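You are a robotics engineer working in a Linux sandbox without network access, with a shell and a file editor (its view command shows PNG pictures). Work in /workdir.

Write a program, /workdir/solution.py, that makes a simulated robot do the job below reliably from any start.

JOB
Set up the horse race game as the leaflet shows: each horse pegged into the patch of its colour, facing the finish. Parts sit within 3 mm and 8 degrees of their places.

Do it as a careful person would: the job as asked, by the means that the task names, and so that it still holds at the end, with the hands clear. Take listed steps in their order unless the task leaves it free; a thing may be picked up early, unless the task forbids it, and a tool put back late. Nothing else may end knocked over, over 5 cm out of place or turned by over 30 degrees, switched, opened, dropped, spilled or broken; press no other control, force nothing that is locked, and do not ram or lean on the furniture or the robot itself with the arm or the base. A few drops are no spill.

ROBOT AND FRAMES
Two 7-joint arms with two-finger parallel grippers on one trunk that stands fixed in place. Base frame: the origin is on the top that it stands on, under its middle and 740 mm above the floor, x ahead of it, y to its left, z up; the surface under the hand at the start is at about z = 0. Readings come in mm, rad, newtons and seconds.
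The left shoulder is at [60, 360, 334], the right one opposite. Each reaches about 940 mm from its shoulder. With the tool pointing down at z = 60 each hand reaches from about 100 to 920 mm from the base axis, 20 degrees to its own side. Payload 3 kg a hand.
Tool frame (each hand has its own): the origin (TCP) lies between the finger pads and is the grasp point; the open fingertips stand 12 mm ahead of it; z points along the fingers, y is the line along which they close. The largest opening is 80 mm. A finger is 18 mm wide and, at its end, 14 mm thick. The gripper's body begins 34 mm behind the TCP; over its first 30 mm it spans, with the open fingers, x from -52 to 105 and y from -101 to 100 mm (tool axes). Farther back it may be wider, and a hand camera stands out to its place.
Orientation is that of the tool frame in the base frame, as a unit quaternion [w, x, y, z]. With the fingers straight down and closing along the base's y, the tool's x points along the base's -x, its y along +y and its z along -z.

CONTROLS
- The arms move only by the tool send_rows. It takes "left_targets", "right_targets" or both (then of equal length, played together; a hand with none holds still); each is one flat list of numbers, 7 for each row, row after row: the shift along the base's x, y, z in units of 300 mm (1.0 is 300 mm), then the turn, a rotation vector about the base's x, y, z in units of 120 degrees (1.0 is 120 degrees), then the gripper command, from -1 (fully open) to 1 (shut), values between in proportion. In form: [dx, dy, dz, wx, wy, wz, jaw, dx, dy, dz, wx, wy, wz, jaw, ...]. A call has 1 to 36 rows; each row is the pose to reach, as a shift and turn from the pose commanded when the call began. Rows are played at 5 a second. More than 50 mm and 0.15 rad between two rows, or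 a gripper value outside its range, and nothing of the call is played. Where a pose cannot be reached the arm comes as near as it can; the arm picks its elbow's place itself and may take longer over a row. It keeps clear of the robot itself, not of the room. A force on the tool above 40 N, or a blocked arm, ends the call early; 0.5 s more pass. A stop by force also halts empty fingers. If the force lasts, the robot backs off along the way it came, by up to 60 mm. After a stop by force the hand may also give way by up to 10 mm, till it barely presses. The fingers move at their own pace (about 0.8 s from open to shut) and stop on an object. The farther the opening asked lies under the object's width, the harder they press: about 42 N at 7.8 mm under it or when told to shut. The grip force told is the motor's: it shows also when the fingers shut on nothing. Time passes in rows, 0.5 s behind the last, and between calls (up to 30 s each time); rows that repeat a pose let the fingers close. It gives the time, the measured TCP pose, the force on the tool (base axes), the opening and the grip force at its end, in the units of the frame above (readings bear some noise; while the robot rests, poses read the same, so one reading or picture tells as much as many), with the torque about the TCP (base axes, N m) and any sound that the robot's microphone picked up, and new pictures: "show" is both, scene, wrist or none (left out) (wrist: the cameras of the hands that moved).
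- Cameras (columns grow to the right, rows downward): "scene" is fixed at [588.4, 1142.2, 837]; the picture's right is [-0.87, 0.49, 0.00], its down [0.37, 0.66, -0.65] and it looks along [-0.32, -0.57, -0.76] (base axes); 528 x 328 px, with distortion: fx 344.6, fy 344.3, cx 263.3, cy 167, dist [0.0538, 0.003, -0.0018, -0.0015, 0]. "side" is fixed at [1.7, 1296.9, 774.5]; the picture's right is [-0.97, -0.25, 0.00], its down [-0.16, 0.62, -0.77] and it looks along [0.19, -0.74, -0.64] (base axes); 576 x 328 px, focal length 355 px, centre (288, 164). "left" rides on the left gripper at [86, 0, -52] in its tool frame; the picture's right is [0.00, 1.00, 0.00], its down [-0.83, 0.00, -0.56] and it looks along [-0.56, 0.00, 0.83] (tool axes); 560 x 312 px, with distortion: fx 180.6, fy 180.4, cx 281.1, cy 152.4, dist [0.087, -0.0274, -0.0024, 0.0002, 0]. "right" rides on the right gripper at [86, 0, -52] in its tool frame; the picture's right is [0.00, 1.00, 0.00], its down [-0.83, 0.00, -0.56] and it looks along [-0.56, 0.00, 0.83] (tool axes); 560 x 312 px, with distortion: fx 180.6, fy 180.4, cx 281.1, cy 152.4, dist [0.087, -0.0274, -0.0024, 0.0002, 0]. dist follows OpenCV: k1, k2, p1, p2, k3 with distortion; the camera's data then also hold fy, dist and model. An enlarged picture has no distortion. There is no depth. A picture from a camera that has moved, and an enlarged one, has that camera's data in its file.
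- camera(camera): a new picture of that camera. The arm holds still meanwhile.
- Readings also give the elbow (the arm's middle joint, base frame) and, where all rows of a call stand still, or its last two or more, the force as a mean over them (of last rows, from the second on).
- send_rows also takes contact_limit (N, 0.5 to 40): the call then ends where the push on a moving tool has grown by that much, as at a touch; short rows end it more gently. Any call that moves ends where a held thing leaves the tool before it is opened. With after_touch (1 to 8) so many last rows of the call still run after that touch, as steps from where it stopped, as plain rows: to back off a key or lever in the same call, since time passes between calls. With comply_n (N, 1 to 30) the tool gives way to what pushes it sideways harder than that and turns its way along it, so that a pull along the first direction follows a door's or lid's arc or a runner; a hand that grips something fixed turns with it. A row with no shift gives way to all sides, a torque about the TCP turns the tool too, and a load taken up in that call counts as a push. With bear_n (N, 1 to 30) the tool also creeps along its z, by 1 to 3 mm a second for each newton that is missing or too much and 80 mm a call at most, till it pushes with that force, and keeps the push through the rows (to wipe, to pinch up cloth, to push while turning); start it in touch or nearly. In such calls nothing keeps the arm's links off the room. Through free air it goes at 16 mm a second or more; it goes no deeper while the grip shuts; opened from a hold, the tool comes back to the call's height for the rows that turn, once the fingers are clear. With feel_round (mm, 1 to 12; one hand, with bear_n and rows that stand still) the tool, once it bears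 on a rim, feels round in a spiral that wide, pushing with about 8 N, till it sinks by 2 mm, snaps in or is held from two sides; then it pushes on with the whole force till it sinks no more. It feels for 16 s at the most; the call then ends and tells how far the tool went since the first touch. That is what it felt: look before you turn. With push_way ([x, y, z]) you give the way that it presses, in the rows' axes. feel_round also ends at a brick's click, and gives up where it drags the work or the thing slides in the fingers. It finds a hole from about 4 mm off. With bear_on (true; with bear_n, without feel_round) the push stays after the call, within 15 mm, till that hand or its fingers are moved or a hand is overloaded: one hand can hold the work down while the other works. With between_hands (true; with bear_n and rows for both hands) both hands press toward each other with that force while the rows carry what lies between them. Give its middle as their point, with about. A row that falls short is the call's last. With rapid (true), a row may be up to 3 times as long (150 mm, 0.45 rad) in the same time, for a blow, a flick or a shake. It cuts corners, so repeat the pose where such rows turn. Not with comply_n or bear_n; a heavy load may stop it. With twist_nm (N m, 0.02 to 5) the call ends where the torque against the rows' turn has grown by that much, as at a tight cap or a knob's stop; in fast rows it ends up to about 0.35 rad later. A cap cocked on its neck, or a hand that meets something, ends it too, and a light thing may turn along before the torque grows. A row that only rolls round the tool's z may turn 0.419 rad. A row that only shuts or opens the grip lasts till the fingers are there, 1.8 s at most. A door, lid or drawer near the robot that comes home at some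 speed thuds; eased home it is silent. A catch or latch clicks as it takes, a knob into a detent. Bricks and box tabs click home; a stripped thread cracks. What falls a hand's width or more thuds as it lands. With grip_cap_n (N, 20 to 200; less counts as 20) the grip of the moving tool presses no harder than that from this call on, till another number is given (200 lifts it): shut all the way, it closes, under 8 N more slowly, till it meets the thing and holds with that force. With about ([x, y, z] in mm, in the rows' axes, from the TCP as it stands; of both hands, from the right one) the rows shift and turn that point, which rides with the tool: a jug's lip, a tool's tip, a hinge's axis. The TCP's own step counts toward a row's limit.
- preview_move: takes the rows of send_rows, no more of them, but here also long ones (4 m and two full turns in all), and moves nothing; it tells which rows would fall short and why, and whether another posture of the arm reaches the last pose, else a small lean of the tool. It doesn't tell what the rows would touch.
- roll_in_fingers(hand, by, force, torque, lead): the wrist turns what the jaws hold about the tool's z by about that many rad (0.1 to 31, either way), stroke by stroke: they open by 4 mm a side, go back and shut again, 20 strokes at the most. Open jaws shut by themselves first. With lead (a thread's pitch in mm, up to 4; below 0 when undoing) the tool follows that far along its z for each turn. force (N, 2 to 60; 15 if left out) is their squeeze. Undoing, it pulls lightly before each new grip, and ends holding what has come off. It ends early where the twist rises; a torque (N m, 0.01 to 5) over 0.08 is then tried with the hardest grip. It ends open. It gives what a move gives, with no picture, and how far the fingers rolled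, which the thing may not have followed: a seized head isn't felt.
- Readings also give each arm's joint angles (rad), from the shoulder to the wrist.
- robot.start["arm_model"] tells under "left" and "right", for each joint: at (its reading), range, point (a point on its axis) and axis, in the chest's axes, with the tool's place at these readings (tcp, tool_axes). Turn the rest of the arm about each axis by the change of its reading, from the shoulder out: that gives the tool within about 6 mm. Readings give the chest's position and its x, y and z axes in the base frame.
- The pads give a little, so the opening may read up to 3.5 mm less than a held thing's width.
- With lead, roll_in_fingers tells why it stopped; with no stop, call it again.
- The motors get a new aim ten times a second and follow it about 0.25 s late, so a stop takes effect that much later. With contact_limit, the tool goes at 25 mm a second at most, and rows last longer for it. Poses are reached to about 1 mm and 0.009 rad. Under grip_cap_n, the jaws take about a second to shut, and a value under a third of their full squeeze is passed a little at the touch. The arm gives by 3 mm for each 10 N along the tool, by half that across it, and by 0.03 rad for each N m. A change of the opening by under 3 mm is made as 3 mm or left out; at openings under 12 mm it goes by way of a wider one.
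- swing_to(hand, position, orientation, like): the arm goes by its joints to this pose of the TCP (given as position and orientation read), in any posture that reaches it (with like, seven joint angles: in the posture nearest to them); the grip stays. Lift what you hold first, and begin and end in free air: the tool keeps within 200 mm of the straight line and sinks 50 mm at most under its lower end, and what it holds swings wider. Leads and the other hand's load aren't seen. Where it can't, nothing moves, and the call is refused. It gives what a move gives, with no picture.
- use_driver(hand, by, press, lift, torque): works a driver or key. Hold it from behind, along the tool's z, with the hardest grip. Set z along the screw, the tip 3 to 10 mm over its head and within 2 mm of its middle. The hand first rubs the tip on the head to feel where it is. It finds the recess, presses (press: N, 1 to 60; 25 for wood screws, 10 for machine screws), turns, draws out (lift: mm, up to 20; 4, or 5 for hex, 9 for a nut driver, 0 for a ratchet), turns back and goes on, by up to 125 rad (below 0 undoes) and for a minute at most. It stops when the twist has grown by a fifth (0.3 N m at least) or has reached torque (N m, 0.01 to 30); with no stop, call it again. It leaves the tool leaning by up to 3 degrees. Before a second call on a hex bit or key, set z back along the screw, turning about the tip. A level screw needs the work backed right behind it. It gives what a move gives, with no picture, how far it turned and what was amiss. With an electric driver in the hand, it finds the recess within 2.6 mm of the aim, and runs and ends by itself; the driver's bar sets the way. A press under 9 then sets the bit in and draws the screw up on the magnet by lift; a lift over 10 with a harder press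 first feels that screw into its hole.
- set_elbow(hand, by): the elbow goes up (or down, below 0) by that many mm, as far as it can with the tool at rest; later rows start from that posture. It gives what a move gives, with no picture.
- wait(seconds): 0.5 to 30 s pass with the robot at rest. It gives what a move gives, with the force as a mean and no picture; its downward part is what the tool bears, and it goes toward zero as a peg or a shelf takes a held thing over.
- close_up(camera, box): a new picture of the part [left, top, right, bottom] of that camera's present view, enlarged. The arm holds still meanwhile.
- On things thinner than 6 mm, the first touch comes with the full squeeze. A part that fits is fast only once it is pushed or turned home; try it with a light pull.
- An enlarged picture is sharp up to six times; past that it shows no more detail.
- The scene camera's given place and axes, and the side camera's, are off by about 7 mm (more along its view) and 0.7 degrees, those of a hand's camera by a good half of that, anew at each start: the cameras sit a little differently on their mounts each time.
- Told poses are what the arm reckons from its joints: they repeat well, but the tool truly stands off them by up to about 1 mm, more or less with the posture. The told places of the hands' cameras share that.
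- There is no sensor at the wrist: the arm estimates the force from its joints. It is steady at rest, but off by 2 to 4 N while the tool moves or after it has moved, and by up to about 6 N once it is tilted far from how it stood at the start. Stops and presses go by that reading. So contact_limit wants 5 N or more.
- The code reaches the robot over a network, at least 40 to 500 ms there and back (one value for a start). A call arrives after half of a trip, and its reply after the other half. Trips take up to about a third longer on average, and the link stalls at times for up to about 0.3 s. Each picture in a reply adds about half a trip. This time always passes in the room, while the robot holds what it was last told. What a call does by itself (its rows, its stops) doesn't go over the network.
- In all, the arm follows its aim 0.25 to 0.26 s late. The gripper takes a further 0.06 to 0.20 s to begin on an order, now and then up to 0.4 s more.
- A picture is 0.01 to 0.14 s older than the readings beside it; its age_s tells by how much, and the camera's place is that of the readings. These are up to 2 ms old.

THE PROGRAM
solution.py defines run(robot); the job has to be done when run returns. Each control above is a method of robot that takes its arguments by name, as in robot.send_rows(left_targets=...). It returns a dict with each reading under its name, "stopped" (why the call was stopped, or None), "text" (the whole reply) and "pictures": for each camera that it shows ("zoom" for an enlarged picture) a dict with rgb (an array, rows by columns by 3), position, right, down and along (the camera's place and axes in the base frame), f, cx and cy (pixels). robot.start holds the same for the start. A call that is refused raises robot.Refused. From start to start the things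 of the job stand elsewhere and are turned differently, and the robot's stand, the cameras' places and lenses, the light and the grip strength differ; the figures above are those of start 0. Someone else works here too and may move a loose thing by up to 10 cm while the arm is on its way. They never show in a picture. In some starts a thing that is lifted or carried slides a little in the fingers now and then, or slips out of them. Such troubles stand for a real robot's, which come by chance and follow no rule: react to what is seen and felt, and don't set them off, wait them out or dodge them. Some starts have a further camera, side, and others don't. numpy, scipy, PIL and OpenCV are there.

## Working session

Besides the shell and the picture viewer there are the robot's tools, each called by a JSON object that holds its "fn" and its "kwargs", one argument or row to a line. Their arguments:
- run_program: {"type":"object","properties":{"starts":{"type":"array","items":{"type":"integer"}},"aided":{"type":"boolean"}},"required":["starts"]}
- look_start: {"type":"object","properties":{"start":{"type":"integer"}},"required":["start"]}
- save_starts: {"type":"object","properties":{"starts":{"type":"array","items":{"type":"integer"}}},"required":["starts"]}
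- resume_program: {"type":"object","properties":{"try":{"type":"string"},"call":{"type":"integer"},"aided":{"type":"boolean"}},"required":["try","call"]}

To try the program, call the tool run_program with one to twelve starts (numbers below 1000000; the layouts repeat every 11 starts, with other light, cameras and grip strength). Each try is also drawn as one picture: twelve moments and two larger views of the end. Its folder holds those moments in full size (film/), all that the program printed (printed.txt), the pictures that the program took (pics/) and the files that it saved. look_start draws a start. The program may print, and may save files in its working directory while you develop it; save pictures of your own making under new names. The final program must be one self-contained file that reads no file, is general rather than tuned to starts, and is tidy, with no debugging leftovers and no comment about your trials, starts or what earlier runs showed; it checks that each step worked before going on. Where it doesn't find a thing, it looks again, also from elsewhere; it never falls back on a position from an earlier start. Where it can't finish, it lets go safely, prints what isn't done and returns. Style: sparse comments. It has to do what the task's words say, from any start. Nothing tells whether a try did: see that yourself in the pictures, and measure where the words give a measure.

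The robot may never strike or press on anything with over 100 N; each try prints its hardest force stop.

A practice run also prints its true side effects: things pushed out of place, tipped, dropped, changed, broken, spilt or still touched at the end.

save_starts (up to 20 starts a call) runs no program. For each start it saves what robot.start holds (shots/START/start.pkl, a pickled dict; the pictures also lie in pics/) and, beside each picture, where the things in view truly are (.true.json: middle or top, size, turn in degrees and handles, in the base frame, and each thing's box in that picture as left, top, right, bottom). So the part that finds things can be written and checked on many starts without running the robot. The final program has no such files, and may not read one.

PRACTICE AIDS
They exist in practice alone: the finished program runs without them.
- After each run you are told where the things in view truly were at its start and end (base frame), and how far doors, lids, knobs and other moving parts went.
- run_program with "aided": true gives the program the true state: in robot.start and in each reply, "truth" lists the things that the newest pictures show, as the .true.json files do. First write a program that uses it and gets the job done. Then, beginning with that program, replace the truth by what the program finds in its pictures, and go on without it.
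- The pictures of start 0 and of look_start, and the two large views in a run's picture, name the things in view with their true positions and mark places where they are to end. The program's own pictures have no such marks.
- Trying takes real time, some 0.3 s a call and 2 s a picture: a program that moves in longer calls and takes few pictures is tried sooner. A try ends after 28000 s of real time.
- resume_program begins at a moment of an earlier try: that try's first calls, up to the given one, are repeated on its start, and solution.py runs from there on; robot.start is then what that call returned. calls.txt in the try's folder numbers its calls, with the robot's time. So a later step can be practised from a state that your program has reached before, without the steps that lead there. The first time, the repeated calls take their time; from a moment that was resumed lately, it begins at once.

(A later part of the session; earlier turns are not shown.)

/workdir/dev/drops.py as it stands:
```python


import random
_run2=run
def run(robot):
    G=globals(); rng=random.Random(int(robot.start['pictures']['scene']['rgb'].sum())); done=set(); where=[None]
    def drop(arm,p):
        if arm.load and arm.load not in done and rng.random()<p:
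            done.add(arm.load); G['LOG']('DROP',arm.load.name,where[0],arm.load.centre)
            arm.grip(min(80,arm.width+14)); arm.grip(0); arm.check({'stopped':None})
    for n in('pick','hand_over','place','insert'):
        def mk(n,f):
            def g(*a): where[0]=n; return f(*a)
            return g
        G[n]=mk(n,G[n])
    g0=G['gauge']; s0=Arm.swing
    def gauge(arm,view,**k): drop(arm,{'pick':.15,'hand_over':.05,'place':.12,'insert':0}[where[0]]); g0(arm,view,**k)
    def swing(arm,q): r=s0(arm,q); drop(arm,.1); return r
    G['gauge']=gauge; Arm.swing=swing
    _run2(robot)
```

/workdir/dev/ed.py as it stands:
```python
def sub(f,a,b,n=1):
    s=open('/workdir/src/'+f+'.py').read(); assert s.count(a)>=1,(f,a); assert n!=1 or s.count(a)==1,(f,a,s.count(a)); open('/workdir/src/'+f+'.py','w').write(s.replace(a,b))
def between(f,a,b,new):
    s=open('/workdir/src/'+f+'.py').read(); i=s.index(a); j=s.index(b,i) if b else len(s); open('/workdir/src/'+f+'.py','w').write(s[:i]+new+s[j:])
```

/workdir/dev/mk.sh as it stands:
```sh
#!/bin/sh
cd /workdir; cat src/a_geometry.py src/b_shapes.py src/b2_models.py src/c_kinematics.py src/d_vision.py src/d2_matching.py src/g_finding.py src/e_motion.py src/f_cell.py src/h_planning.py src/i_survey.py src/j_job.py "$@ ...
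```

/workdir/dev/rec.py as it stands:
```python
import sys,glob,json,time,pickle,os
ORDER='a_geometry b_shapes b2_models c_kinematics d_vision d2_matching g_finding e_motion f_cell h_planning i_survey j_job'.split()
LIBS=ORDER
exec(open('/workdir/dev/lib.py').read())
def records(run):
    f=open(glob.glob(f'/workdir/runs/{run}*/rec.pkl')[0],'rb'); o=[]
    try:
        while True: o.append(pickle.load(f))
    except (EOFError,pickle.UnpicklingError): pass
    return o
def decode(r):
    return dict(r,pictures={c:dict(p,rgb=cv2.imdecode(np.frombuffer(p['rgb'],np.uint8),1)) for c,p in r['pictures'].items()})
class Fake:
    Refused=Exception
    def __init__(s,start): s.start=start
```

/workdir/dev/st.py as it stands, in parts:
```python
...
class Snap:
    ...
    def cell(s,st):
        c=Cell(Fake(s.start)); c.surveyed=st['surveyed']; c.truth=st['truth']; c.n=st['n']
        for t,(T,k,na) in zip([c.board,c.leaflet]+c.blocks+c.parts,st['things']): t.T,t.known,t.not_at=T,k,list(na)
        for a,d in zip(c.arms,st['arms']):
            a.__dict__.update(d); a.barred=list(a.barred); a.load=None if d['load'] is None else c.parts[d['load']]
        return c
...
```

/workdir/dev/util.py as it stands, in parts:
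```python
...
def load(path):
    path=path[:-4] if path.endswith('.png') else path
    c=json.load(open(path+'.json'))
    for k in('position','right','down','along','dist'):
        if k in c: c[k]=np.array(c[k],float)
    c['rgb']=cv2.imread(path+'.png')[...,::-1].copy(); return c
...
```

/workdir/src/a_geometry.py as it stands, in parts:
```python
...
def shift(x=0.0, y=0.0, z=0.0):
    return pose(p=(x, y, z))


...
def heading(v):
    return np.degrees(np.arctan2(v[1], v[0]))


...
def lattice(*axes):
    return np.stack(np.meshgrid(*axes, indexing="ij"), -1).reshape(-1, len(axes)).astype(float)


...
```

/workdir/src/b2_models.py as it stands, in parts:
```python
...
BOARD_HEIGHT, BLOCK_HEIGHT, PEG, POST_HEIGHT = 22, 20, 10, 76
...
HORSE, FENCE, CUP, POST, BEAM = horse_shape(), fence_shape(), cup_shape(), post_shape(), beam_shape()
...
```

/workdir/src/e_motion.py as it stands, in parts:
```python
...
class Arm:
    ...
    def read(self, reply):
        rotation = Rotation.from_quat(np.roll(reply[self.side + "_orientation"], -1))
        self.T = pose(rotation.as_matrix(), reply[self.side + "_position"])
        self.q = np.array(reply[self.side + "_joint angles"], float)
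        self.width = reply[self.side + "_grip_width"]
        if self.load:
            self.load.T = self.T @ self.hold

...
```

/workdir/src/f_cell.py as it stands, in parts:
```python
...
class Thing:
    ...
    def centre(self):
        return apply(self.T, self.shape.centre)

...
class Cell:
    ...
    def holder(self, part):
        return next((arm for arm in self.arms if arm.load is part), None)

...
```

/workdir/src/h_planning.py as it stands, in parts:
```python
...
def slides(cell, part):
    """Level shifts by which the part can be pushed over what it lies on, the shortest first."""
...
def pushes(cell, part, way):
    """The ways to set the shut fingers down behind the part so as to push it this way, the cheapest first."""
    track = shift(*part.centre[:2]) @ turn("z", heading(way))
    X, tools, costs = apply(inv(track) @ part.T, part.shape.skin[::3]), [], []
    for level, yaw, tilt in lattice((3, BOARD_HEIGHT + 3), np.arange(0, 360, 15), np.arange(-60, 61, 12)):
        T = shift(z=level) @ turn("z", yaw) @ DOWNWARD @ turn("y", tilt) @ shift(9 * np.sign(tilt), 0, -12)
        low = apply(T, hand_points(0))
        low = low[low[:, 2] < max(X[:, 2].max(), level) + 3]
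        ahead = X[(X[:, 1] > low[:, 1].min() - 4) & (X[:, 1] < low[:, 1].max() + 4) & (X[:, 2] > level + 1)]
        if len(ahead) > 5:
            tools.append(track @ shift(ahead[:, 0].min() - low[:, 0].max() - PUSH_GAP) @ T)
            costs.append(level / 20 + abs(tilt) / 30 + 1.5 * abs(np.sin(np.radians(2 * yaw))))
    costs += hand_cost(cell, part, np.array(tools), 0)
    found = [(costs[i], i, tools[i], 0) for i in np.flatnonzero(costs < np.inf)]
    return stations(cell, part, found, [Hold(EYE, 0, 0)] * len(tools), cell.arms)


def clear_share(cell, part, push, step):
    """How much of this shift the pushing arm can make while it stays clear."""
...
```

```bash
cd /workdir && cat > dev/n3.py <<'E'
exec(open('/workdir/dev/st.py').read())
cases=pickle.load(open('dev/cache/noway.pkl','rb'))
for k,(st,n,e,i) in enumerate(cases):
    if st!=int(sys.argv[1]): continue
    S=Snap(f'024_start{st}'); c=S.cell(e[1]); p=c.parts[i]
    if c.holder(p) or (st,n) in((110,450),(110,943)) or p.T[2,2]>.999 and p.shape is FENCE: continue
    print('==',st,n,p.name,p.centre,'axes',p.T[:3,0],p.T[:3,2],'board',c.board.T[:3,3],round(heading(c.board.T[:3,0])),'leaflet',c.leaflet.T[:3,3],'blocks',[b.T[:3,3] for b in c.blocks])
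    print([ (o.name,o.centre.round()) for o in c.parts if o is not p and o.T is not None and np.linalg.norm(o.centre-p.centre)<130])
    sl=slides(c,p); far={}
    for s in sl: far[round(heading(s)/2.5)*2.5]=round(np.linalg.norm(s))
    print(sorted(far.items()))
    for h,l in sorted(far.items())[::max(1,len(far)//10)]:
        step=l*np.array([np.cos(np.radians(h)),np.sin(np.radians(h)),0]); ps=pushes(c,p,step)
        print(h,l,len(ps),[round(clear_share(c,p,q,step)*l) for q in ps[:8]])
    break
E
(python dev/n3.py 101; python dev/n3.py 103) > /tmp/a.txt 2>&1 & (python dev/n3.py 109; python dev/n3.py 110) > /tmp/b.txt 2>&1; wait; cut -c1-600 /tmp/a.txt /tmp/b.txt
```

```text
== 101 634 cup [494.1 210.9  11.7] axes [1.  0.2 0. ] [ 0.2 -1.   0.1] board [337.7 180.6  22.9] -91 leaflet [510.4 138.1   0.7] blocks [array([324. , 479.7,  20. ]), array([ 324.7, -104.1,   20. ])]
[('blue horse', array([392., 248.,  38.])), ('red horse', array([429., 312.,  38.])), ('fence', array([459., 155.,  33.])), ('fence', array([461., 283.,  33.]))]
[(-102.5, 24), (-100.0, 24), (-97.5, 40), (-95.0, 56), (-92.5, 120), (-90.0, 392), (-87.5, 392), (-85.0, 144), (-82.5, 72), (-80.0, 48), (-77.5, 32), (-75.0, 24), (-72.5, 24), (77.5, 24), (80.0, 24), (82.5, 32), (85.0, 48), (87.5, 72), (90.0, 144), (92.5, 120), (95.0, 56), (97.5, 40), (100.0, 24), (102.5, 24)]
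-102.5 24 0 []
-97.5 40 0 []
-92.5 120 0 []
-87.5 392 0 []
-82.5 72 0 []
-77.5 32 0 []
-72.5 24 0 []
80.0 24 0 []
85.0 48 0 []
90.0 144 0 []
95.0 56 0 []
100.0 24 0 []
== 103 370 fence [181.6 374.3  27. ] axes [-0.2  1.  -0. ] [1.  0.2 0. ] board [309.  385.9  22.1] -91 leaflet [517.8 387.8   0.7] blocks [array([323.3, 680. ,  20. ]), array([323.4, 102. ,  20. ])]
[('black horse', array([220., 456.,  37.])), ('fence', array([189., 492.,  32.]))]
[(-110.0, 24), (-107.5, 24), (-105.0, 32), (-102.5, 40), (-100.0, 48), (-97.5, 64), (-95.0, 96), (-92.5, 160), (-90.0, 160), (-87.5, 160), (-85.0, 160), (-82.5, 160), (-80.0, 168), (-77.5, 168), (-75.0, 168), (-72.5, 168), (-70.0, 176), (-67.5, 176), (-65.0, 176), (-62.5, 184), (-60.0, 184), (-57.5, 192), (-55.0, 200), (-52.5, 208), (-50.0, 216), (-47.5, 224), (-45.0, 232), (-42.5, 240), (-40.0, 256), (-37.5, 256), (-35.0, 272), (-32.5, 288), (-30.0, 296), (-27.5, 256), (-25.0, 248), (-22.5, 240)]
-110.0 24 0 []
-102.5 40 0 []
-95.0 96 0 []
-87.5 160 0 []
-80.0 168 0 []
-72.5 168 0 []
-65.0 176 0 []
-57.5 192 0 []
-50.0 216 0 []
-42.5 240 0 []
-35.0 272 0 []
-27.5 256 0 []
== 109 884 beam [485.5 -40.6  13. ] axes [ 0.1  1.  -0. ] [ 0. -0.  1.] board [316.  -28.7  21.7] -90 leaflet [506.1  33.4   0.7] blocks [array([296.4, 275.2,  20. ]), array([ 323.7, -296.7,   20. ])]
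[('fence', array([438., -53.,  32.])), ('fence', array([438.,  75.,  32.])), ('post', array([ 438., -145.,   60.]))]
[(-125.0, 24), (-122.5, 24), (-120.0, 24), (-117.5, 24), (-115.0, 32), (-112.5, 32), (-110.0, 40), (-107.5, 48), (-105.0, 56), (-102.5, 80), (-100.0, 112), (-97.5, 168), (-95.0, 320), (-92.5, 320), (-90.0, 104), (-87.5, 40), (-85.0, 24), (82.5, 32), (85.0, 56), (87.5, 392), (90.0, 392), (92.5, 392), (95.0, 160), (97.5, 104), (100.0, 80), (102.5, 64), (105.0, 48), (107.5, 40), (110.0, 40), (112.5, 32), (115.0, 32), (117.5, 24), (120.0, 24), (122.5, 24), (125.0, 24)]
-125.0 24 0 []
-117.5 24 0 []
-110.0 40 0 []
-102.5 80 0 []
-95.0 320 8 [15, 15, 44, 44, 0, 0, 0, 0]
-87.5 40 48 [40, 40, 40, 40, 40, 40, 40, 40]
85.0 56 99 [28, 14, 28, 14, 28, 14, 14, 28]
92.5 392 88 [0, 0, 0, 0, 15, 0, 0, 0]
100.0 80 13 [80, 80, 0, 0, 0, 13, 0, 0]
107.5 40 6 [27, 27, 0, 13, 27, 0]
115.0 32 2 [21, 0]
122.5 24 0 []
== 110 577 fence [501.4 421.7   5. ] axes [ 0.2 -1.  -0. ] [-1.  -0.2 -0. ] board [320.2 469.1  21.8] -92 leaflet [521.1 481.    0.7] blocks [array([326.4, 780.4,  20. ]), array([370.4, 202.4,  20. ])]
[('fence', array([441., 441.,  32.]))]
[(-127.5, 24), (-125.0, 24), (-122.5, 24), (-120.0, 24), (-117.5, 32), (-115.0, 32), (-112.5, 40), (-110.0, 40), (-107.5, 48), (-105.0, 64), (-102.5, 80), (-100.0, 88), (-97.5, 88), (-95.0, 88), (-92.5, 88), (-90.0, 104), (-87.5, 56), (-85.0, 32), (-82.5, 24), (80.0, 24), (82.5, 32), (85.0, 64), (87.5, 232), (90.0, 392), (92.5, 160), (95.0, 104), (97.5, 80), (100.0, 64), (102.5, 48), (105.0, 40), (107.5, 40), (110.0, 32), (112.5, 32), (115.0, 24), (117.5, 24), (120.0, 24), (122.5, 24)]
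-127.5 24 0 []
-120.0 24 0 []
-112.5 40 0 []
-105.0 64 0 []
-97.5 88 0 []
-90.0 104 3 [104, 45, 15]
-82.5 24 3 [24, 24, 24]
85.0 64 1 [64]
92.5 160 0 []
100.0 64 0 []
107.5 40 0 []
115.0 24 0 []
122.5 24 0 []
```

```bash
cd /workdir && cat > /tmp/e2.py <<'E'
exec(open('/workdir/dev/ed.py').read())
f='h_planning'
sub(f,'''    for level, yaw, tilt in lattice((3, BOARD_HEIGHT + 3), np.arange(0, 360, 15), np.arange(-60, 61, 12)):
        T = shift(z=level) @''','''    for aside, level, yaw, tilt in lattice((0, -14, 14), (3, 13, BOARD_HEIGHT + 3), np.arange(0, 360, 15), np.arange(-60, 61, 15)):
        T = shift(0, aside, level) @''')
sub(f,'costs.append(level / 20 + abs(tilt) / 30','costs.append(abs(aside) / 4 + level / 20 + abs(tilt) / 30')
E
python /tmp/e2.py; sh dev/mk.sh; time ( (python dev/n2.py 0 > /tmp/a.txt 2>&1) & python dev/n2.py 1 > /tmp/b.txt 2>&1; wait); cat /tmp/a.txt /tmp/b.txt | cut -c1-200
```

```text
101 634 cup [494.1 210.9  11.7] ('right', np.float64(3.3), 15, array([ -6.3, -50.9,  15.2]), array([ 6.8, 29.2,  0. ])) 27
102 424 post [488.5 -98.2   8. ] ('left', np.float64(2.8), 15, array([ 9.2, 58.9, 18.9]), array([ -6.1, -93.8,   0. ])) 19
104 349 orange horse [ 61.5 479.5   6.3] ('left', np.float64(7.4), 45, array([-57. ,  14.6,  11.6]), array([94. ,  2.5,  0. ])) 36
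105 586 fence [479.2 220.6  20.1] ('right', np.float64(3.7), 30, array([ 2.6, 77.4, 19.8]), array([  -1.7, -150. ,    0. ])) 17
109 884 beam [485.5 -40.6  13. ] ('left', np.float64(1.6), 0, array([  6.7, 153.9,  24. ]), array([  -8.5, -197.8,    0. ])) 19
111 617 fence [516.1  99.7  14.4] ('right', np.float64(2.6), 30, array([ 1.4, 73.3, 25.5]), array([   0.8, -150. ,    0. ])) 15
102 405 post [444.6 -34.2  30. ] ('right', np.float64(2.3), 15, array([-25.7,  68. ,   8.9]), array([  8.4, -28.8,   0. ])) 72
103 370 fence [181.6 374.3  27. ] None 80
104 484 fence [448.3 491.2  36.8] ('left', np.float64(1.2), 15, array([ 24.6, 156.1,  -9.9]), array([-11.8, -60.9,   0. ])) 26
105 440 fence [162.  257.8  15.7] ('right', np.float64(5.7), 30, array([25.8, 73.7, 24.2]), array([ -55.6, -147.9,    0. ])) 48
109 1007 post [ 356.5 -224.5    8. ] ('right', np.float64(4.7), 45, array([-58.8,  -2.1,  19.9]), array([94.,  0.,  0.])) 8
110 577 fence [501.4 421.7   5. ] ('left', np.float64(6.6), 0, array([-13. , -79.1,  10. ]), array([ -3.5, 286. ,   0. ])) 11
110 1315 post [150.  416.8   8. ] ('left', np.float64(9.1), 15, array([ 7.8, 71.2,  8.9]), array([  0.3, -28.3,   0. ])) 51
real	4m58.335s
user	6m54.878s
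sys	0m17.517s
```

```bash
cd /workdir && sh dev/mk.sh dev/wrap.py dev/drops.py && python -c "import solution" && echo ok
```

```text
ok
```

{"fn": "run_program", "kwargs": {
  "starts": [330,331,332,333,334,335,336,337,338,339,340],
  "aided": true
}}

```text
start 330: the program ran to its end; ended at 3584 s after 1670 calls; force stops 2, the hardest at 43 N; side effects: none; picture: runs/027_start330/film.png
truly, at the start (base frame, mm): race track board middle [319.0, 469.0, 11.0], turned -92.0 degrees; red horse middle [503.0, 848.0, 25.0], turned -177.0 degrees; blue horse middle [320.0, 925.0, 25.0], turned -27.0 degrees; yellow horse middle [109.0, 737.0, 25.0], turned 20.0 degrees; purple horse middle [131.0, 869.0, 25.0], turned -136.0 degrees; orange horse middle [459.0, 687.0, 25.0], turned -16.0 degrees; black horse middle [57.0, 604.0, 25.0], turned -25.0 degrees; white fence middle [112.0, 222.0, 5.0], turned 52.0 degrees; white fence middle [79.0, 110.0, 20.0], turned 110.0 degrees; white fence middle [359.0, 203.0, 30.0], turned -90.0 degrees; white fence middle [122.0, 536.0, 20.0], turned 86.0 degrees; striped post middle [459.0, 251.0, 58.0], turned -90.0 degrees; striped post middle [459.0, 203.0, 58.0], turned -90.0 degrees; little gold cup middle [459.0, 155.0, 35.0], turned -90.0 degrees; finish beam middle [349.0, 103.0, 13.0], turned -95.0 degrees; vanilla ring donut middle [399.0, 14.0, 18.0], turned -82.0 degrees
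truly, at the end (base frame, mm): race track board middle [320.0, 469.0, 11.0], turned -92.0 degrees; red horse middle [416.0, 598.0, 37.0], turned -92.0 degrees; blue horse middle [377.0, 535.0, 37.0], turned -91.0 degrees; yellow horse middle [344.0, 600.0, 37.0], turned -92.0 degrees; purple horse middle [305.0, 537.0, 37.0], turned -92.0 degrees; orange horse middle [271.0, 603.0, 37.0], turned -92.0 degrees; black horse middle [233.0, 540.0, 37.0], turned -92.0 degrees; white fence middle [197.0, 450.0, 32.0], turned 88.0 degrees; white fence middle [202.0, 577.0, 32.0], turned -92.0 degrees; white fence middle [441.0, 440.0, 32.0], turned 88.0 degrees; white fence middle [446.0, 568.0, 32.0], turned -92.0 degrees; striped post middle [473.0, 286.0, 16.0], turned -126.0 degrees; striped post middle [438.0, 348.0, 60.0], turned -100.0 degrees; little gold cup middle [332.0, 310.0, 37.0], turned 133.0 degrees; finish beam middle [504.0, 100.0, 29.0], turned 120.0 degrees
Setback: the blue horse slipped out
Setback: the fence slipped out
Setback: the fence slipped out
Setback: the fence slipped out
Setback: the beam slipped out
Setback: the right arm has no way there
Setback: the left arm was stopped
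Setback: the left arm has no way there
Setback: the right arm has no way there
Setback: the left arm was stopped
Setback: the left arm has no way there
Setback: the post slipped out
Setback: the post slipped out
Setback: there is no way to bring the post to its place
Setback: there is no way to bring the post to its place
Setback: there is no way to bring the post to its place
Setback: there is no way to bring the post to its place
Setback: there is no way to bring the post to its place
Setback: there is no way to bring the post to its place
Not set up: post, beam

start 331: the program ran to its end; ended at 1316 s after 673 calls; force stops 0; side effects: none; picture: runs/027_start331/film.png
truly, at the start (base frame, mm): race track board middle [361.0, 276.0, 11.0], turned -90.0 degrees; red horse middle [353.0, 211.0, 28.0], turned 156.0 degrees; blue horse middle [307.0, 754.0, 25.0], turned -60.0 degrees; yellow horse middle [467.0, 573.0, 25.0], turned 84.0 degrees; purple horse middle [162.0, 492.0, 25.0], turned -148.0 degrees; orange horse middle [464.0, 664.0, 25.0], turned 68.0 degrees; black horse middle [393.0, 682.0, 25.0], turned 173.0 degrees; white fence middle [216.0, -4.0, 30.0], turned -92.0 degrees; white fence middle [261.0, -5.0, 30.0], turned -92.0 degrees; white fence middle [123.0, -16.0, 20.0], turned 61.0 degrees; white fence middle [351.0, -9.0, 30.0], turned -92.0 degrees; striped post middle [408.0, 37.0, 58.0], turned -92.0 degrees; striped post middle [406.0, -11.0, 58.0], turned -92.0 degrees; little gold cup middle [547.0, 22.0, 25.0], turned 60.0 degrees; finish beam middle [347.0, -110.0, 13.0], turned -87.0 degrees; horse block middle [325.0, 580.0, 10.0], turned -90.0 degrees
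truly, at the end (base frame, mm): race track board middle [361.0, 276.0, 11.0], turned -90.0 degrees; red horse middle [450.0, 409.0, 37.0], turned -90.0 degrees; blue horse middle [415.0, 344.0, 37.0], turned -90.0 degrees; yellow horse middle [379.0, 409.0, 37.0], turned -90.0 degrees; purple horse middle [342.0, 345.0, 37.0], turned -90.0 degrees; orange horse middle [307.0, 409.0, 37.0], turned -90.0 degrees; black horse middle [270.0, 345.0, 37.0], turned -90.0 degrees; white fence middle [157.0, 377.0, 5.0], turned 100.0 degrees; white fence middle [483.0, 253.0, 32.0], turned -90.0 degrees; white fence middle [239.0, 380.0, 32.0], turned -90.0 degrees; white fence middle [482.0, 380.0, 32.0], turned -90.0 degrees; striped post middle [483.0, 161.0, 60.0], turned 29.0 degrees; striped post middle [239.0, 161.0, 60.0], turned -62.0 degrees; little gold cup middle [379.0, 118.0, 37.0], turned 120.0 degrees; finish beam middle [362.0, 161.0, 110.0], turned 90.0 degrees
Setback: the yellow horse slipped out
Setback: the purple horse slipped out
Setback: the purple horse slipped out
Setback: the fence slipped out
Setback: the fence slipped out
Setback: there is no way to bring the fence to its place
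Setback: there is no way to bring the fence to its place
Setback: there is no way to bring the fence to its place
Setback: the cup slipped out
Setback: the beam slipped out
Setback: there is no way to bring the fence to its place
Setback: there is no way to bring the fence to its place
Setback: there is no way to bring the fence to its place
Setback: there is no way to bring the fence to its place
Setback: there is no way to bring the fence to its place
Setback: there is no way to bring the fence to its place
Not set up: fence

start 332: the program ran to its end; ended at 1148 s after 629 calls; force stops 0; side effects: none; picture: runs/027_start332/film.png
truly, at the start (base frame, mm): race track board middle [335.0, 180.0, 11.0], turned -90.0 degrees; red horse middle [531.0, 466.0, 25.0], turned -77.0 degrees; blue horse middle [476.0, 602.0, 25.0], turned -172.0 degrees; yellow horse middle [100.0, 173.0, 25.0], turned -136.0 degrees; orange horse middle [469.0, 404.0, 25.0], turned -43.0 degrees; black horse middle [378.0, 653.0, 25.0], turned -178.0 degrees; white fence middle [217.0, -130.0, 30.0], turned -54.0 degrees; white fence middle [129.0, -130.0, 20.0], turned -99.0 degrees; white fence middle [316.0, -101.0, 30.0], turned -94.0 degrees; white fence middle [361.0, -104.0, 30.0], turned -94.0 degrees; striped post middle [419.0, -60.0, 58.0], turned -94.0 degrees; striped post middle [416.0, -108.0, 58.0], turned -94.0 degrees; little gold cup middle [501.0, -107.0, 12.0], turned 93.0 degrees; finish beam middle [332.0, -210.0, 13.0], turned -92.0 degrees; race game leaflet middle [608.0, 142.0, 133.0], turned -88.0 degrees; horse block middle [325.0, 480.0, 10.0], turned -90.0 degrees
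truly, at the end (base frame, mm): race track board middle [335.0, 180.0, 11.0], turned -90.0 degrees; red horse middle [425.0, 312.0, 37.0], turned -89.0 degrees; blue horse middle [389.0, 248.0, 37.0], turned -90.0 degrees; yellow horse middle [353.0, 312.0, 37.0], turned -90.0 degrees; purple horse middle [317.0, 247.0, 37.0], turned -89.0 degrees; orange horse middle [281.0, 312.0, 37.0], turned -90.0 degrees; black horse middle [245.0, 247.0, 37.0], turned -90.0 degrees; white fence middle [213.0, 283.0, 32.0], turned -90.0 degrees; white fence middle [213.0, 155.0, 32.0], turned -90.0 degrees; white fence middle [457.0, 156.0, 32.0], turned -90.0 degrees; white fence middle [457.0, 283.0, 32.0], turned -90.0 degrees; striped post middle [457.0, 64.0, 60.0], turned 164.0 degrees; striped post middle [214.0, 63.0, 60.0], turned -49.0 degrees; little gold cup middle [354.0, 22.0, 37.0], turned 9.0 degrees; finish beam middle [336.0, 64.0, 110.0], turned -90.0 degrees
Setback: the blue horse slipped out
Setback: the left arm was stopped
Setback: the orange horse slipped out
Setback: the left arm has no way there
Setback: the fence slipped out
Setback: the fence was missed
Setback: the fence slipped out
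The game is set up.

start 333: the program ran to its end; ended at 1069 s after 634 calls; force stops 0; side effects: none; picture: runs/027_start333/film.png
truly, at the start (base frame, mm): race track board middle [333.0, 37.0, 11.0], turned -86.0 degrees; red horse middle [214.0, 466.0, 25.0], turned -81.0 degrees; blue horse middle [457.0, 278.0, 25.0], turned 90.0 degrees; yellow horse middle [279.0, 502.0, 25.0], turned 74.0 degrees; purple horse middle [58.0, 175.0, 25.0], turned 123.0 degrees; orange horse middle [500.0, 296.0, 25.0], turned -97.0 degrees; black horse middle [438.0, 505.0, 25.0], turned -158.0 degrees; white fence middle [225.0, -248.0, 30.0], turned -90.0 degrees; white fence middle [93.0, -128.0, 20.0], turned 95.0 degrees; white fence middle [315.0, -248.0, 30.0], turned -90.0 degrees; white fence middle [111.0, -207.0, 20.0], turned -1.0 degrees; striped post middle [415.0, -200.0, 58.0], turned -90.0 degrees; striped post middle [415.0, -248.0, 58.0], turned -90.0 degrees; little gold cup middle [516.0, -275.0, 25.0], turned 66.0 degrees; finish beam middle [357.0, -355.0, 13.0], turned -85.0 degrees; race game leaflet middle [615.0, 16.0, 133.0], turned -90.0 degrees
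truly, at the end (base frame, mm): race track board middle [333.0, 37.0, 11.0], turned -86.0 degrees; red horse middle [414.0, 175.0, 37.0], turned -86.0 degrees; blue horse middle [382.0, 108.0, 37.0], turned -85.0 degrees; yellow horse middle [342.0, 169.0, 37.0], turned -86.0 degrees; purple horse middle [311.0, 104.0, 37.0], turned -86.0 degrees; orange horse middle [270.0, 164.0, 37.0], turned -86.0 degrees; black horse middle [239.0, 99.0, 37.0], turned -86.0 degrees; white fence middle [457.0, 21.0, 32.0], turned -86.0 degrees; white fence middle [204.0, 132.0, 32.0], turned -86.0 degrees; white fence middle [447.0, 149.0, 32.0], turned -86.0 degrees; white fence middle [213.0, 4.0, 32.0], turned -86.0 degrees; striped post middle [463.0, -71.0, 60.0], turned -25.0 degrees; striped post middle [220.0, -87.0, 60.0], turned 172.0 degrees; little gold cup middle [362.0, -120.0, 37.0], turned -141.0 degrees; finish beam middle [342.0, -79.0, 110.0], turned 94.0 degrees
Setback: the yellow horse slipped out
Setback: the yellow horse was not handed over
Setback: the yellow horse was not handed over
Setback: the yellow horse was not handed over
Setback: the blue horse slipped out
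Setback: the red horse slipped out
Setback: the orange horse slipped out
Setback: the fence slipped out
Setback: the fence slipped out
The game is set up.

start 334: the program ran to its end; ended at 1052 s after 564 calls; force stops 0; side effects: none; picture: runs/027_start334/film.png
truly, at the start (base frame, mm): race track board middle [310.0, 385.0, 11.0], turned -91.0 degrees; red horse middle [527.0, 663.0, 25.0], turned -47.0 degrees; blue horse middle [157.0, 776.0, 25.0], turned -36.0 degrees; yellow horse middle [250.0, 637.0, 35.0], turned -90.0 degrees; purple horse middle [484.0, 814.0, 25.0], turned -153.0 degrees; orange horse middle [59.0, 637.0, 25.0], turned -143.0 degrees; black horse middle [377.0, 809.0, 25.0], turned 11.0 degrees; white fence middle [225.0, 102.0, 30.0], turned -90.0 degrees; white fence middle [270.0, 102.0, 30.0], turned -90.0 degrees; white fence middle [315.0, 102.0, 30.0], turned -90.0 degrees; white fence middle [549.0, 97.0, 20.0], turned 47.0 degrees; striped post middle [415.0, 150.0, 58.0], turned -90.0 degrees; striped post middle [415.0, 102.0, 58.0], turned -90.0 degrees; little gold cup middle [129.0, 180.0, 25.0], turned 147.0 degrees; finish beam middle [274.0, -6.0, 13.0], turned -89.0 degrees; vanilla ring donut middle [399.0, -86.0, 18.0], turned -82.0 degrees
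truly, at the end (base frame, mm): race track board middle [309.0, 383.0, 11.0], turned -91.0 degrees; red horse middle [401.0, 514.0, 37.0], turned -91.0 degrees; blue horse middle [364.0, 451.0, 37.0], turned -91.0 degrees; yellow horse middle [329.0, 515.0, 37.0], turned -90.0 degrees; purple horse middle [292.0, 452.0, 37.0], turned -91.0 degrees; orange horse middle [257.0, 516.0, 37.0], turned -91.0 degrees; black horse middle [220.0, 452.0, 37.0], turned -91.0 degrees; white fence middle [188.0, 489.0, 32.0], turned 89.0 degrees; white fence middle [430.0, 357.0, 32.0], turned -91.0 degrees; white fence middle [432.0, 485.0, 32.0], turned -91.0 degrees; white fence middle [186.0, 361.0, 32.0], turned -91.0 degrees; striped post middle [429.0, 266.0, 60.0], turned 134.0 degrees; striped post middle [185.0, 269.0, 60.0], turned -5.0 degrees; little gold cup middle [324.0, 225.0, 37.0], turned 131.0 degrees; finish beam middle [307.0, 268.0, 110.0], turned -91.0 degrees
Setback: the fence slipped out
Setback: the fence slipped out
Setback: the fence slipped out
Setback: the fence slipped out
Setback: the post slipped out
The game is set up.

start 335: the program ran to its end; ended at 1394 s after 740 calls; force stops 0; side effects: none; picture: runs/027_start335/film.png
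truly, at the start (base frame, mm): race track board middle [343.0, 383.0, 11.0], turned -89.0 degrees; red horse middle [83.0, 662.0, 25.0], turned -25.0 degrees; blue horse middle [512.0, 700.0, 25.0], turned 83.0 degrees; yellow horse middle [460.0, 629.0, 25.0], turned 163.0 degrees; purple horse middle [182.0, 675.0, 6.0], turned 164.0 degrees; orange horse middle [63.0, 496.0, 25.0], turned -127.0 degrees; black horse middle [353.0, 827.0, 25.0], turned -46.0 degrees; white fence middle [216.0, 72.0, 30.0], turned 125.0 degrees; white fence middle [270.0, 102.0, 30.0], turned -90.0 degrees; white fence middle [328.0, 179.0, 20.0], turned -179.0 degrees; white fence middle [360.0, 102.0, 30.0], turned -90.0 degrees; striped post middle [415.0, 150.0, 58.0], turned -90.0 degrees; striped post middle [415.0, 102.0, 58.0], turned -90.0 degrees; little gold cup middle [519.0, 115.0, 25.0], turned -154.0 degrees; finish beam middle [271.0, -6.0, 13.0], turned -89.0 degrees; horse block middle [325.0, 680.0, 10.0], turned -90.0 degrees
truly, at the end (base frame, mm): race track board middle [342.0, 381.0, 11.0], turned -89.0 degrees; red horse middle [429.0, 515.0, 37.0], turned -87.0 degrees; blue horse middle [395.0, 451.0, 37.0], turned -89.0 degrees; yellow horse middle [357.0, 513.0, 37.0], turned -88.0 degrees; purple horse middle [323.0, 449.0, 37.0], turned -88.0 degrees; orange horse middle [285.0, 512.0, 37.0], turned -88.0 degrees; black horse middle [251.0, 446.0, 37.0], turned -89.0 degrees; white fence middle [221.0, 354.0, 32.0], turned -89.0 degrees; white fence middle [465.0, 360.0, 32.0], turned -89.0 degrees; white fence middle [461.0, 488.0, 32.0], turned -89.0 degrees; white fence middle [217.0, 482.0, 32.0], turned 91.0 degrees; striped post middle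 [468.0, 268.0, 60.0], turned -135.0 degrees; striped post middle [224.0, 262.0, 60.0], turned -45.0 degrees; little gold cup middle [364.0, 223.0, 37.0], turned 102.0 degrees; finish beam middle [346.0, 265.0, 110.0], turned -89.0 degrees
Setback: the blue horse slipped out
Setback: the red horse slipped out
Setback: the orange horse slipped out
Setback: the purple horse slipped out
Setback: the purple horse was not handed over
Setback: the fence slipped out
Setback: the fence slipped out
Setback: the post slipped out
The game is set up.

start 336: the program ran to its end; ended at 1032 s after 588 calls; force stops 0; side effects: none; picture: runs/027_start336/film.png
truly, at the start (base frame, mm): race track board middle [325.0, 272.0, 11.0], turned -91.0 degrees; red horse middle [330.0, 749.0, 25.0], turned 58.0 degrees; blue horse middle [512.0, 582.0, 25.0], turned 6.0 degrees; yellow horse middle [218.0, 723.0, 25.0], turned 168.0 degrees; purple horse middle [78.0, 539.0, 25.0], turned 92.0 degrees; orange horse middle [169.0, 498.0, 25.0], turned -139.0 degrees; black horse middle [519.0, 642.0, 25.0], turned 111.0 degrees; white fence middle [72.0, 194.0, 20.0], turned -38.0 degrees; white fence middle [117.0, 28.0, 20.0], turned 41.0 degrees; white fence middle [322.0, -10.0, 30.0], turned -88.0 degrees; white fence middle [367.0, -8.0, 30.0], turned -88.0 degrees; striped post middle [420.0, 42.0, 58.0], turned -88.0 degrees; striped post middle [422.0, -6.0, 58.0], turned -88.0 degrees; little gold cup middle [72.0, -72.0, 25.0], turned -29.0 degrees; finish beam middle [466.0, -113.0, 13.0], turned 91.0 degrees; race game leaflet middle [586.0, 332.0, 133.0], turned -90.0 degrees
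truly, at the end (base frame, mm): race track board middle [325.0, 272.0, 11.0], turned -91.0 degrees; red horse middle [419.0, 402.0, 37.0], turned -91.0 degrees; blue horse middle [381.0, 338.0, 37.0], turned -91.0 degrees; yellow horse middle [346.0, 403.0, 37.0], turned -91.0 degrees; purple horse middle [309.0, 341.0, 37.0], turned -92.0 degrees; orange horse middle [274.0, 405.0, 37.0], turned -92.0 degrees; black horse middle [237.0, 342.0, 37.0], turned -91.0 degrees; white fence middle [205.0, 378.0, 32.0], turned 89.0 degrees; white fence middle [203.0, 251.0, 32.0], turned -91.0 degrees; white fence middle [447.0, 245.0, 32.0], turned -91.0 degrees; white fence middle [450.0, 373.0, 32.0], turned -92.0 degrees; striped post middle [444.0, 153.0, 60.0], turned -28.0 degrees; striped post middle [201.0, 159.0, 60.0], turned -149.0 degrees; little gold cup middle [340.0, 113.0, 37.0], turned 29.0 degrees; finish beam middle [323.0, 156.0, 110.0], turned 89.0 degrees
Setback: the blue horse slipped out
Setback: the red horse slipped out
Setback: the red horse slipped out
Setback: the black horse slipped out
Setback: the purple horse slipped out
Setback: the fence slipped out
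Setback: the post slipped out
Setback: the beam was missed
Setback: the beam was missed
The game is set up.

start 337: the program ran to its end; ended at 2220 s after 1109 calls; force stops 0; side effects: none; picture: runs/027_start337/film.png
truly, at the start (base frame, mm): race track board middle [335.0, 380.0, 11.0], turned -90.0 degrees; red horse middle [480.0, 681.0, 25.0], turned -138.0 degrees; blue horse middle [124.0, 643.0, 25.0], turned 101.0 degrees; yellow horse middle [471.0, 625.0, 25.0], turned -10.0 degrees; purple horse middle [135.0, 491.0, 25.0], turned -30.0 degrees; orange horse middle [400.0, 637.0, 35.0], turned -90.0 degrees; black horse middle [178.0, 647.0, 6.0], turned 148.0 degrees; white fence middle [240.0, 117.0, 30.0], turned -96.0 degrees; white fence middle [285.0, 112.0, 30.0], turned -96.0 degrees; white fence middle [111.0, 142.0, 20.0], turned 42.0 degrees; white fence middle [375.0, 103.0, 30.0], turned -96.0 degrees; striped post middle [434.0, 146.0, 58.0], turned -96.0 degrees; striped post middle [430.0, 98.0, 58.0], turned -96.0 degrees; little gold cup middle [516.0, 105.0, 25.0], turned 85.0 degrees; finish beam middle [335.0, -4.0, 13.0], turned -90.0 degrees; horse block middle [325.0, 680.0, 10.0], turned -90.0 degrees
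truly, at the end (base frame, mm): race track board middle [335.0, 380.0, 11.0], turned -90.0 degrees; red horse middle [426.0, 511.0, 37.0], turned -89.0 degrees; blue horse middle [390.0, 448.0, 37.0], turned -90.0 degrees; yellow horse middle [354.0, 512.0, 37.0], turned -90.0 degrees; purple horse middle [317.0, 448.0, 37.0], turned -90.0 degrees; orange horse middle [282.0, 512.0, 37.0], turned -90.0 degrees; black horse middle [246.0, 448.0, 37.0], turned -90.0 degrees; white fence middle [214.0, 356.0, 32.0], turned 90.0 degrees; white fence middle [457.0, 356.0, 32.0], turned 90.0 degrees; white fence middle [214.0, 484.0, 32.0], turned -90.0 degrees; white fence middle [457.0, 484.0, 32.0], turned 90.0 degrees; striped post middle [481.0, 246.0, 8.0], turned 175.0 degrees; striped post middle [457.0, 264.0, 60.0], turned -177.0 degrees; little gold cup middle [353.0, 222.0, 37.0], turned 47.0 degrees; finish beam middle [335.0, -4.0, 13.0], turned -90.0 degrees
Setback: the blue horse slipped out
Setback: the blue horse slipped out
Setback: the black horse slipped out
Setback: the black horse was missed
Setback: the orange horse slipped out
Setback: the purple horse slipped out
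Setback: the cup slipped out
Setback: the post slipped out
Setback: the post slipped out
Setback: there is no way to bring the post to its place
Setback: there is no way to bring the post to its place
Setback: there is no way to bring the post to its place
Setback: there is no way to bring the post to its place
Setback: there is no way to bring the post to its place
Setback: there is no way to bring the post to its place
Setback: there is no way to bring the post to its place
Setback: there is no way to bring the post to its place
Setback: there is no way to bring the post to its place
Not set up: post, beam

start 338: the program ran to its end; ended at 962 s after 570 calls; force stops 1, the hardest at 40 N; side effects: none; picture: runs/027_start338/film.png
truly, at the start (base frame, mm): race track board middle [341.0, -512.0, 11.0], turned -92.0 degrees; red horse middle [325.0, -263.0, 35.0], turned -90.0 degrees; blue horse middle [475.0, -77.0, 25.0], turned -66.0 degrees; yellow horse middle [137.0, -238.0, 25.0], turned 24.0 degrees; purple horse middle [138.0, -473.0, 25.0], turned -153.0 degrees; orange horse middle [206.0, -82.0, 25.0], turned -10.0 degrees; black horse middle [544.0, -174.0, 25.0], turned -173.0 degrees; white fence middle [225.0, -798.0, 30.0], turned -90.0 degrees; white fence middle [270.0, -798.0, 30.0], turned -90.0 degrees; white fence middle [116.0, -595.0, 20.0], turned -84.0 degrees; white fence middle [130.0, -774.0, 20.0], turned 31.0 degrees; striped post middle [415.0, -750.0, 58.0], turned -90.0 degrees; striped post middle [415.0, -798.0, 58.0], turned -90.0 degrees; little gold cup middle [469.0, -748.0, 25.0], turned -119.0 degrees; finish beam middle [375.0, -908.0, 13.0], turned -89.0 degrees; fence block middle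 [325.0, -798.0, 10.0], turned -90.0 degrees
truly, at the end (base frame, mm): race track board middle [341.0, -512.0, 11.0], turned -92.0 degrees; red horse middle [435.0, -383.0, 37.0], turned -92.0 degrees; blue horse middle [397.0, -446.0, 37.0], turned -92.0 degrees; yellow horse middle [363.0, -381.0, 37.0], turned -92.0 degrees; purple horse middle [325.0, -443.0, 37.0], turned -91.0 degrees; orange horse middle [291.0, -379.0, 37.0], turned -91.0 degrees; black horse middle [254.0, -441.0, 37.0], turned -91.0 degrees; white fence middle [222.0, -405.0, 32.0], turned -92.0 degrees; white fence middle [463.0, -540.0, 32.0], turned 88.0 degrees; white fence middle [466.0, -412.0, 32.0], turned -92.0 degrees; white fence middle [219.0, -532.0, 32.0], turned 88.0 degrees; striped post middle [459.0, -632.0, 60.0], turned 119.0 degrees; striped post middle [216.0, -625.0, 60.0], turned 76.0 degrees; little gold cup middle [354.0, -671.0, 37.0], turned -136.0 degrees; finish beam middle [338.0, -629.0, 110.0], turned -92.0 degrees
Setback: the yellow horse slipped out
Setback: the yellow horse did not go in
Setback: the orange horse slipped out
Setback: the purple horse slipped out
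Setback: the fence slipped out
Setback: the cup slipped out
The game is set up.

start 339: the program ran to its end; ended at 1196 s after 646 calls; force stops 0; side effects: none; picture: runs/027_start339/film.png
truly, at the start (base frame, mm): race track board middle [339.0, 478.0, 11.0], turned -93.0 degrees; red horse middle [150.0, 493.0, 25.0], turned 53.0 degrees; blue horse middle [301.0, 939.0, 25.0], turned -119.0 degrees; yellow horse middle [130.0, 828.0, 25.0], turned -157.0 degrees; purple horse middle [93.0, 645.0, 25.0], turned -3.0 degrees; orange horse middle [466.0, 715.0, 25.0], turned 111.0 degrees; black horse middle [554.0, 812.0, 25.0], turned 54.0 degrees; white fence middle [225.0, 202.0, 30.0], turned -90.0 degrees; white fence middle [270.0, 202.0, 30.0], turned -90.0 degrees; white fence middle [566.0, 179.0, 20.0], turned -141.0 degrees; white fence middle [360.0, 202.0, 30.0], turned -90.0 degrees; striped post middle [415.0, 250.0, 58.0], turned -90.0 degrees; striped post middle [415.0, 202.0, 58.0], turned -90.0 degrees; little gold cup middle [119.0, 229.0, 25.0], turned 120.0 degrees; finish beam middle [389.0, 87.0, 13.0], turned -88.0 degrees; vanilla ring donut middle [399.0, 14.0, 18.0], turned -82.0 degrees
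truly, at the end (base frame, mm): race track board middle [338.0, 477.0, 11.0], turned -93.0 degrees; red horse middle [434.0, 605.0, 37.0], turned -92.0 degrees; blue horse middle [395.0, 542.0, 37.0], turned -92.0 degrees; yellow horse middle [363.0, 609.0, 37.0], turned -93.0 degrees; purple horse middle [324.0, 546.0, 37.0], turned -92.0 degrees; orange horse middle [291.0, 611.0, 37.0], turned -93.0 degrees; black horse middle [252.0, 550.0, 37.0], turned -93.0 degrees; white fence middle [222.0, 587.0, 32.0], turned 87.0 degrees; white fence middle [215.0, 459.0, 32.0], turned 88.0 degrees; white fence middle [459.0, 448.0, 32.0], turned -93.0 degrees; white fence middle [465.0, 575.0, 32.0], turned -93.0 degrees; striped post middle [211.0, 367.0, 60.0], turned 1.0 degrees; striped post middle [455.0, 356.0, 60.0], turned -65.0 degrees; little gold cup middle [349.0, 319.0, 37.0], turned 113.0 degrees; finish beam middle [333.0, 361.0, 110.0], turned -93.0 degrees
Setback: the orange horse slipped out
Setback: the purple horse slipped out
Setback: the fence slipped out
Setback: the fence slipped out
Setback: the beam slipped out
The game is set up.

start 340: the program ran to its end; ended at 1096 s after 598 calls; force stops 0; side effects: ds chocolate0 was pushed out of place; picture: runs/027_start340/film.png
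truly, at the start (base frame, mm): race track board middle [318.0, -27.0, 11.0], turned -90.0 degrees; red horse middle [83.0, 177.0, 25.0], turned 109.0 degrees; blue horse middle [475.0, 347.0, 25.0], turned -62.0 degrees; yellow horse middle [135.0, 166.0, 25.0], turned 102.0 degrees; purple horse middle [299.0, 317.0, 35.0], turned -90.0 degrees; orange horse middle [374.0, 231.0, 35.0], turned -90.0 degrees; black horse middle [302.0, 410.0, 25.0], turned 33.0 degrees; white fence middle [225.0, -298.0, 30.0], turned -90.0 degrees; white fence middle [80.0, -191.0, 20.0], turned 100.0 degrees; white fence middle [315.0, -298.0, 30.0], turned -90.0 degrees; white fence middle [577.0, -256.0, 20.0], turned -125.0 degrees; striped post middle [415.0, -250.0, 58.0], turned -90.0 degrees; striped post middle [415.0, -298.0, 58.0], turned -90.0 degrees; little gold cup middle [492.0, -331.0, 11.0], turned 77.0 degrees; finish beam middle [273.0, -408.0, 13.0], turned -94.0 degrees; race game leaflet middle [605.0, 28.0, 133.0], turned -92.0 degrees
truly, at the end (base frame, mm): race track board middle [318.0, -27.0, 11.0], turned -90.0 degrees; red horse middle [408.0, 104.0, 37.0], turned -90.0 degrees; blue horse middle [372.0, 40.0, 37.0], turned -91.0 degrees; yellow horse middle [337.0, 104.0, 37.0], turned -91.0 degrees; purple horse middle [301.0, 41.0, 37.0], turned -91.0 degrees; orange horse middle [264.0, 105.0, 37.0], turned -90.0 degrees; black horse middle [229.0, 41.0, 37.0], turned -91.0 degrees; white fence middle [196.0, -50.0, 32.0], turned 90.0 degrees; white fence middle [196.0, 77.0, 32.0], turned 89.0 degrees; white fence middle [440.0, -52.0, 32.0], turned 90.0 degrees; white fence middle [440.0, 76.0, 32.0], turned -90.0 degrees; striped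 post middle [439.0, -144.0, 60.0], turned -115.0 degrees; striped post middle [195.0, -143.0, 60.0], turned 7.0 degrees; little gold cup middle [335.0, -186.0, 37.0], turned 93.0 degrees; finish beam middle [317.0, -144.0, 110.0], turned 90.0 degrees; chocolate ring donut middle [241.0, -644.0, 18.0], turned 169.0 degrees
Setback: the yellow horse slipped out
Setback: the black horse slipped out
Setback: the post slipped out
Setback: the post slipped out
Setback: the beam was missed
Setback: the beam slipped out
The game is set up.
```

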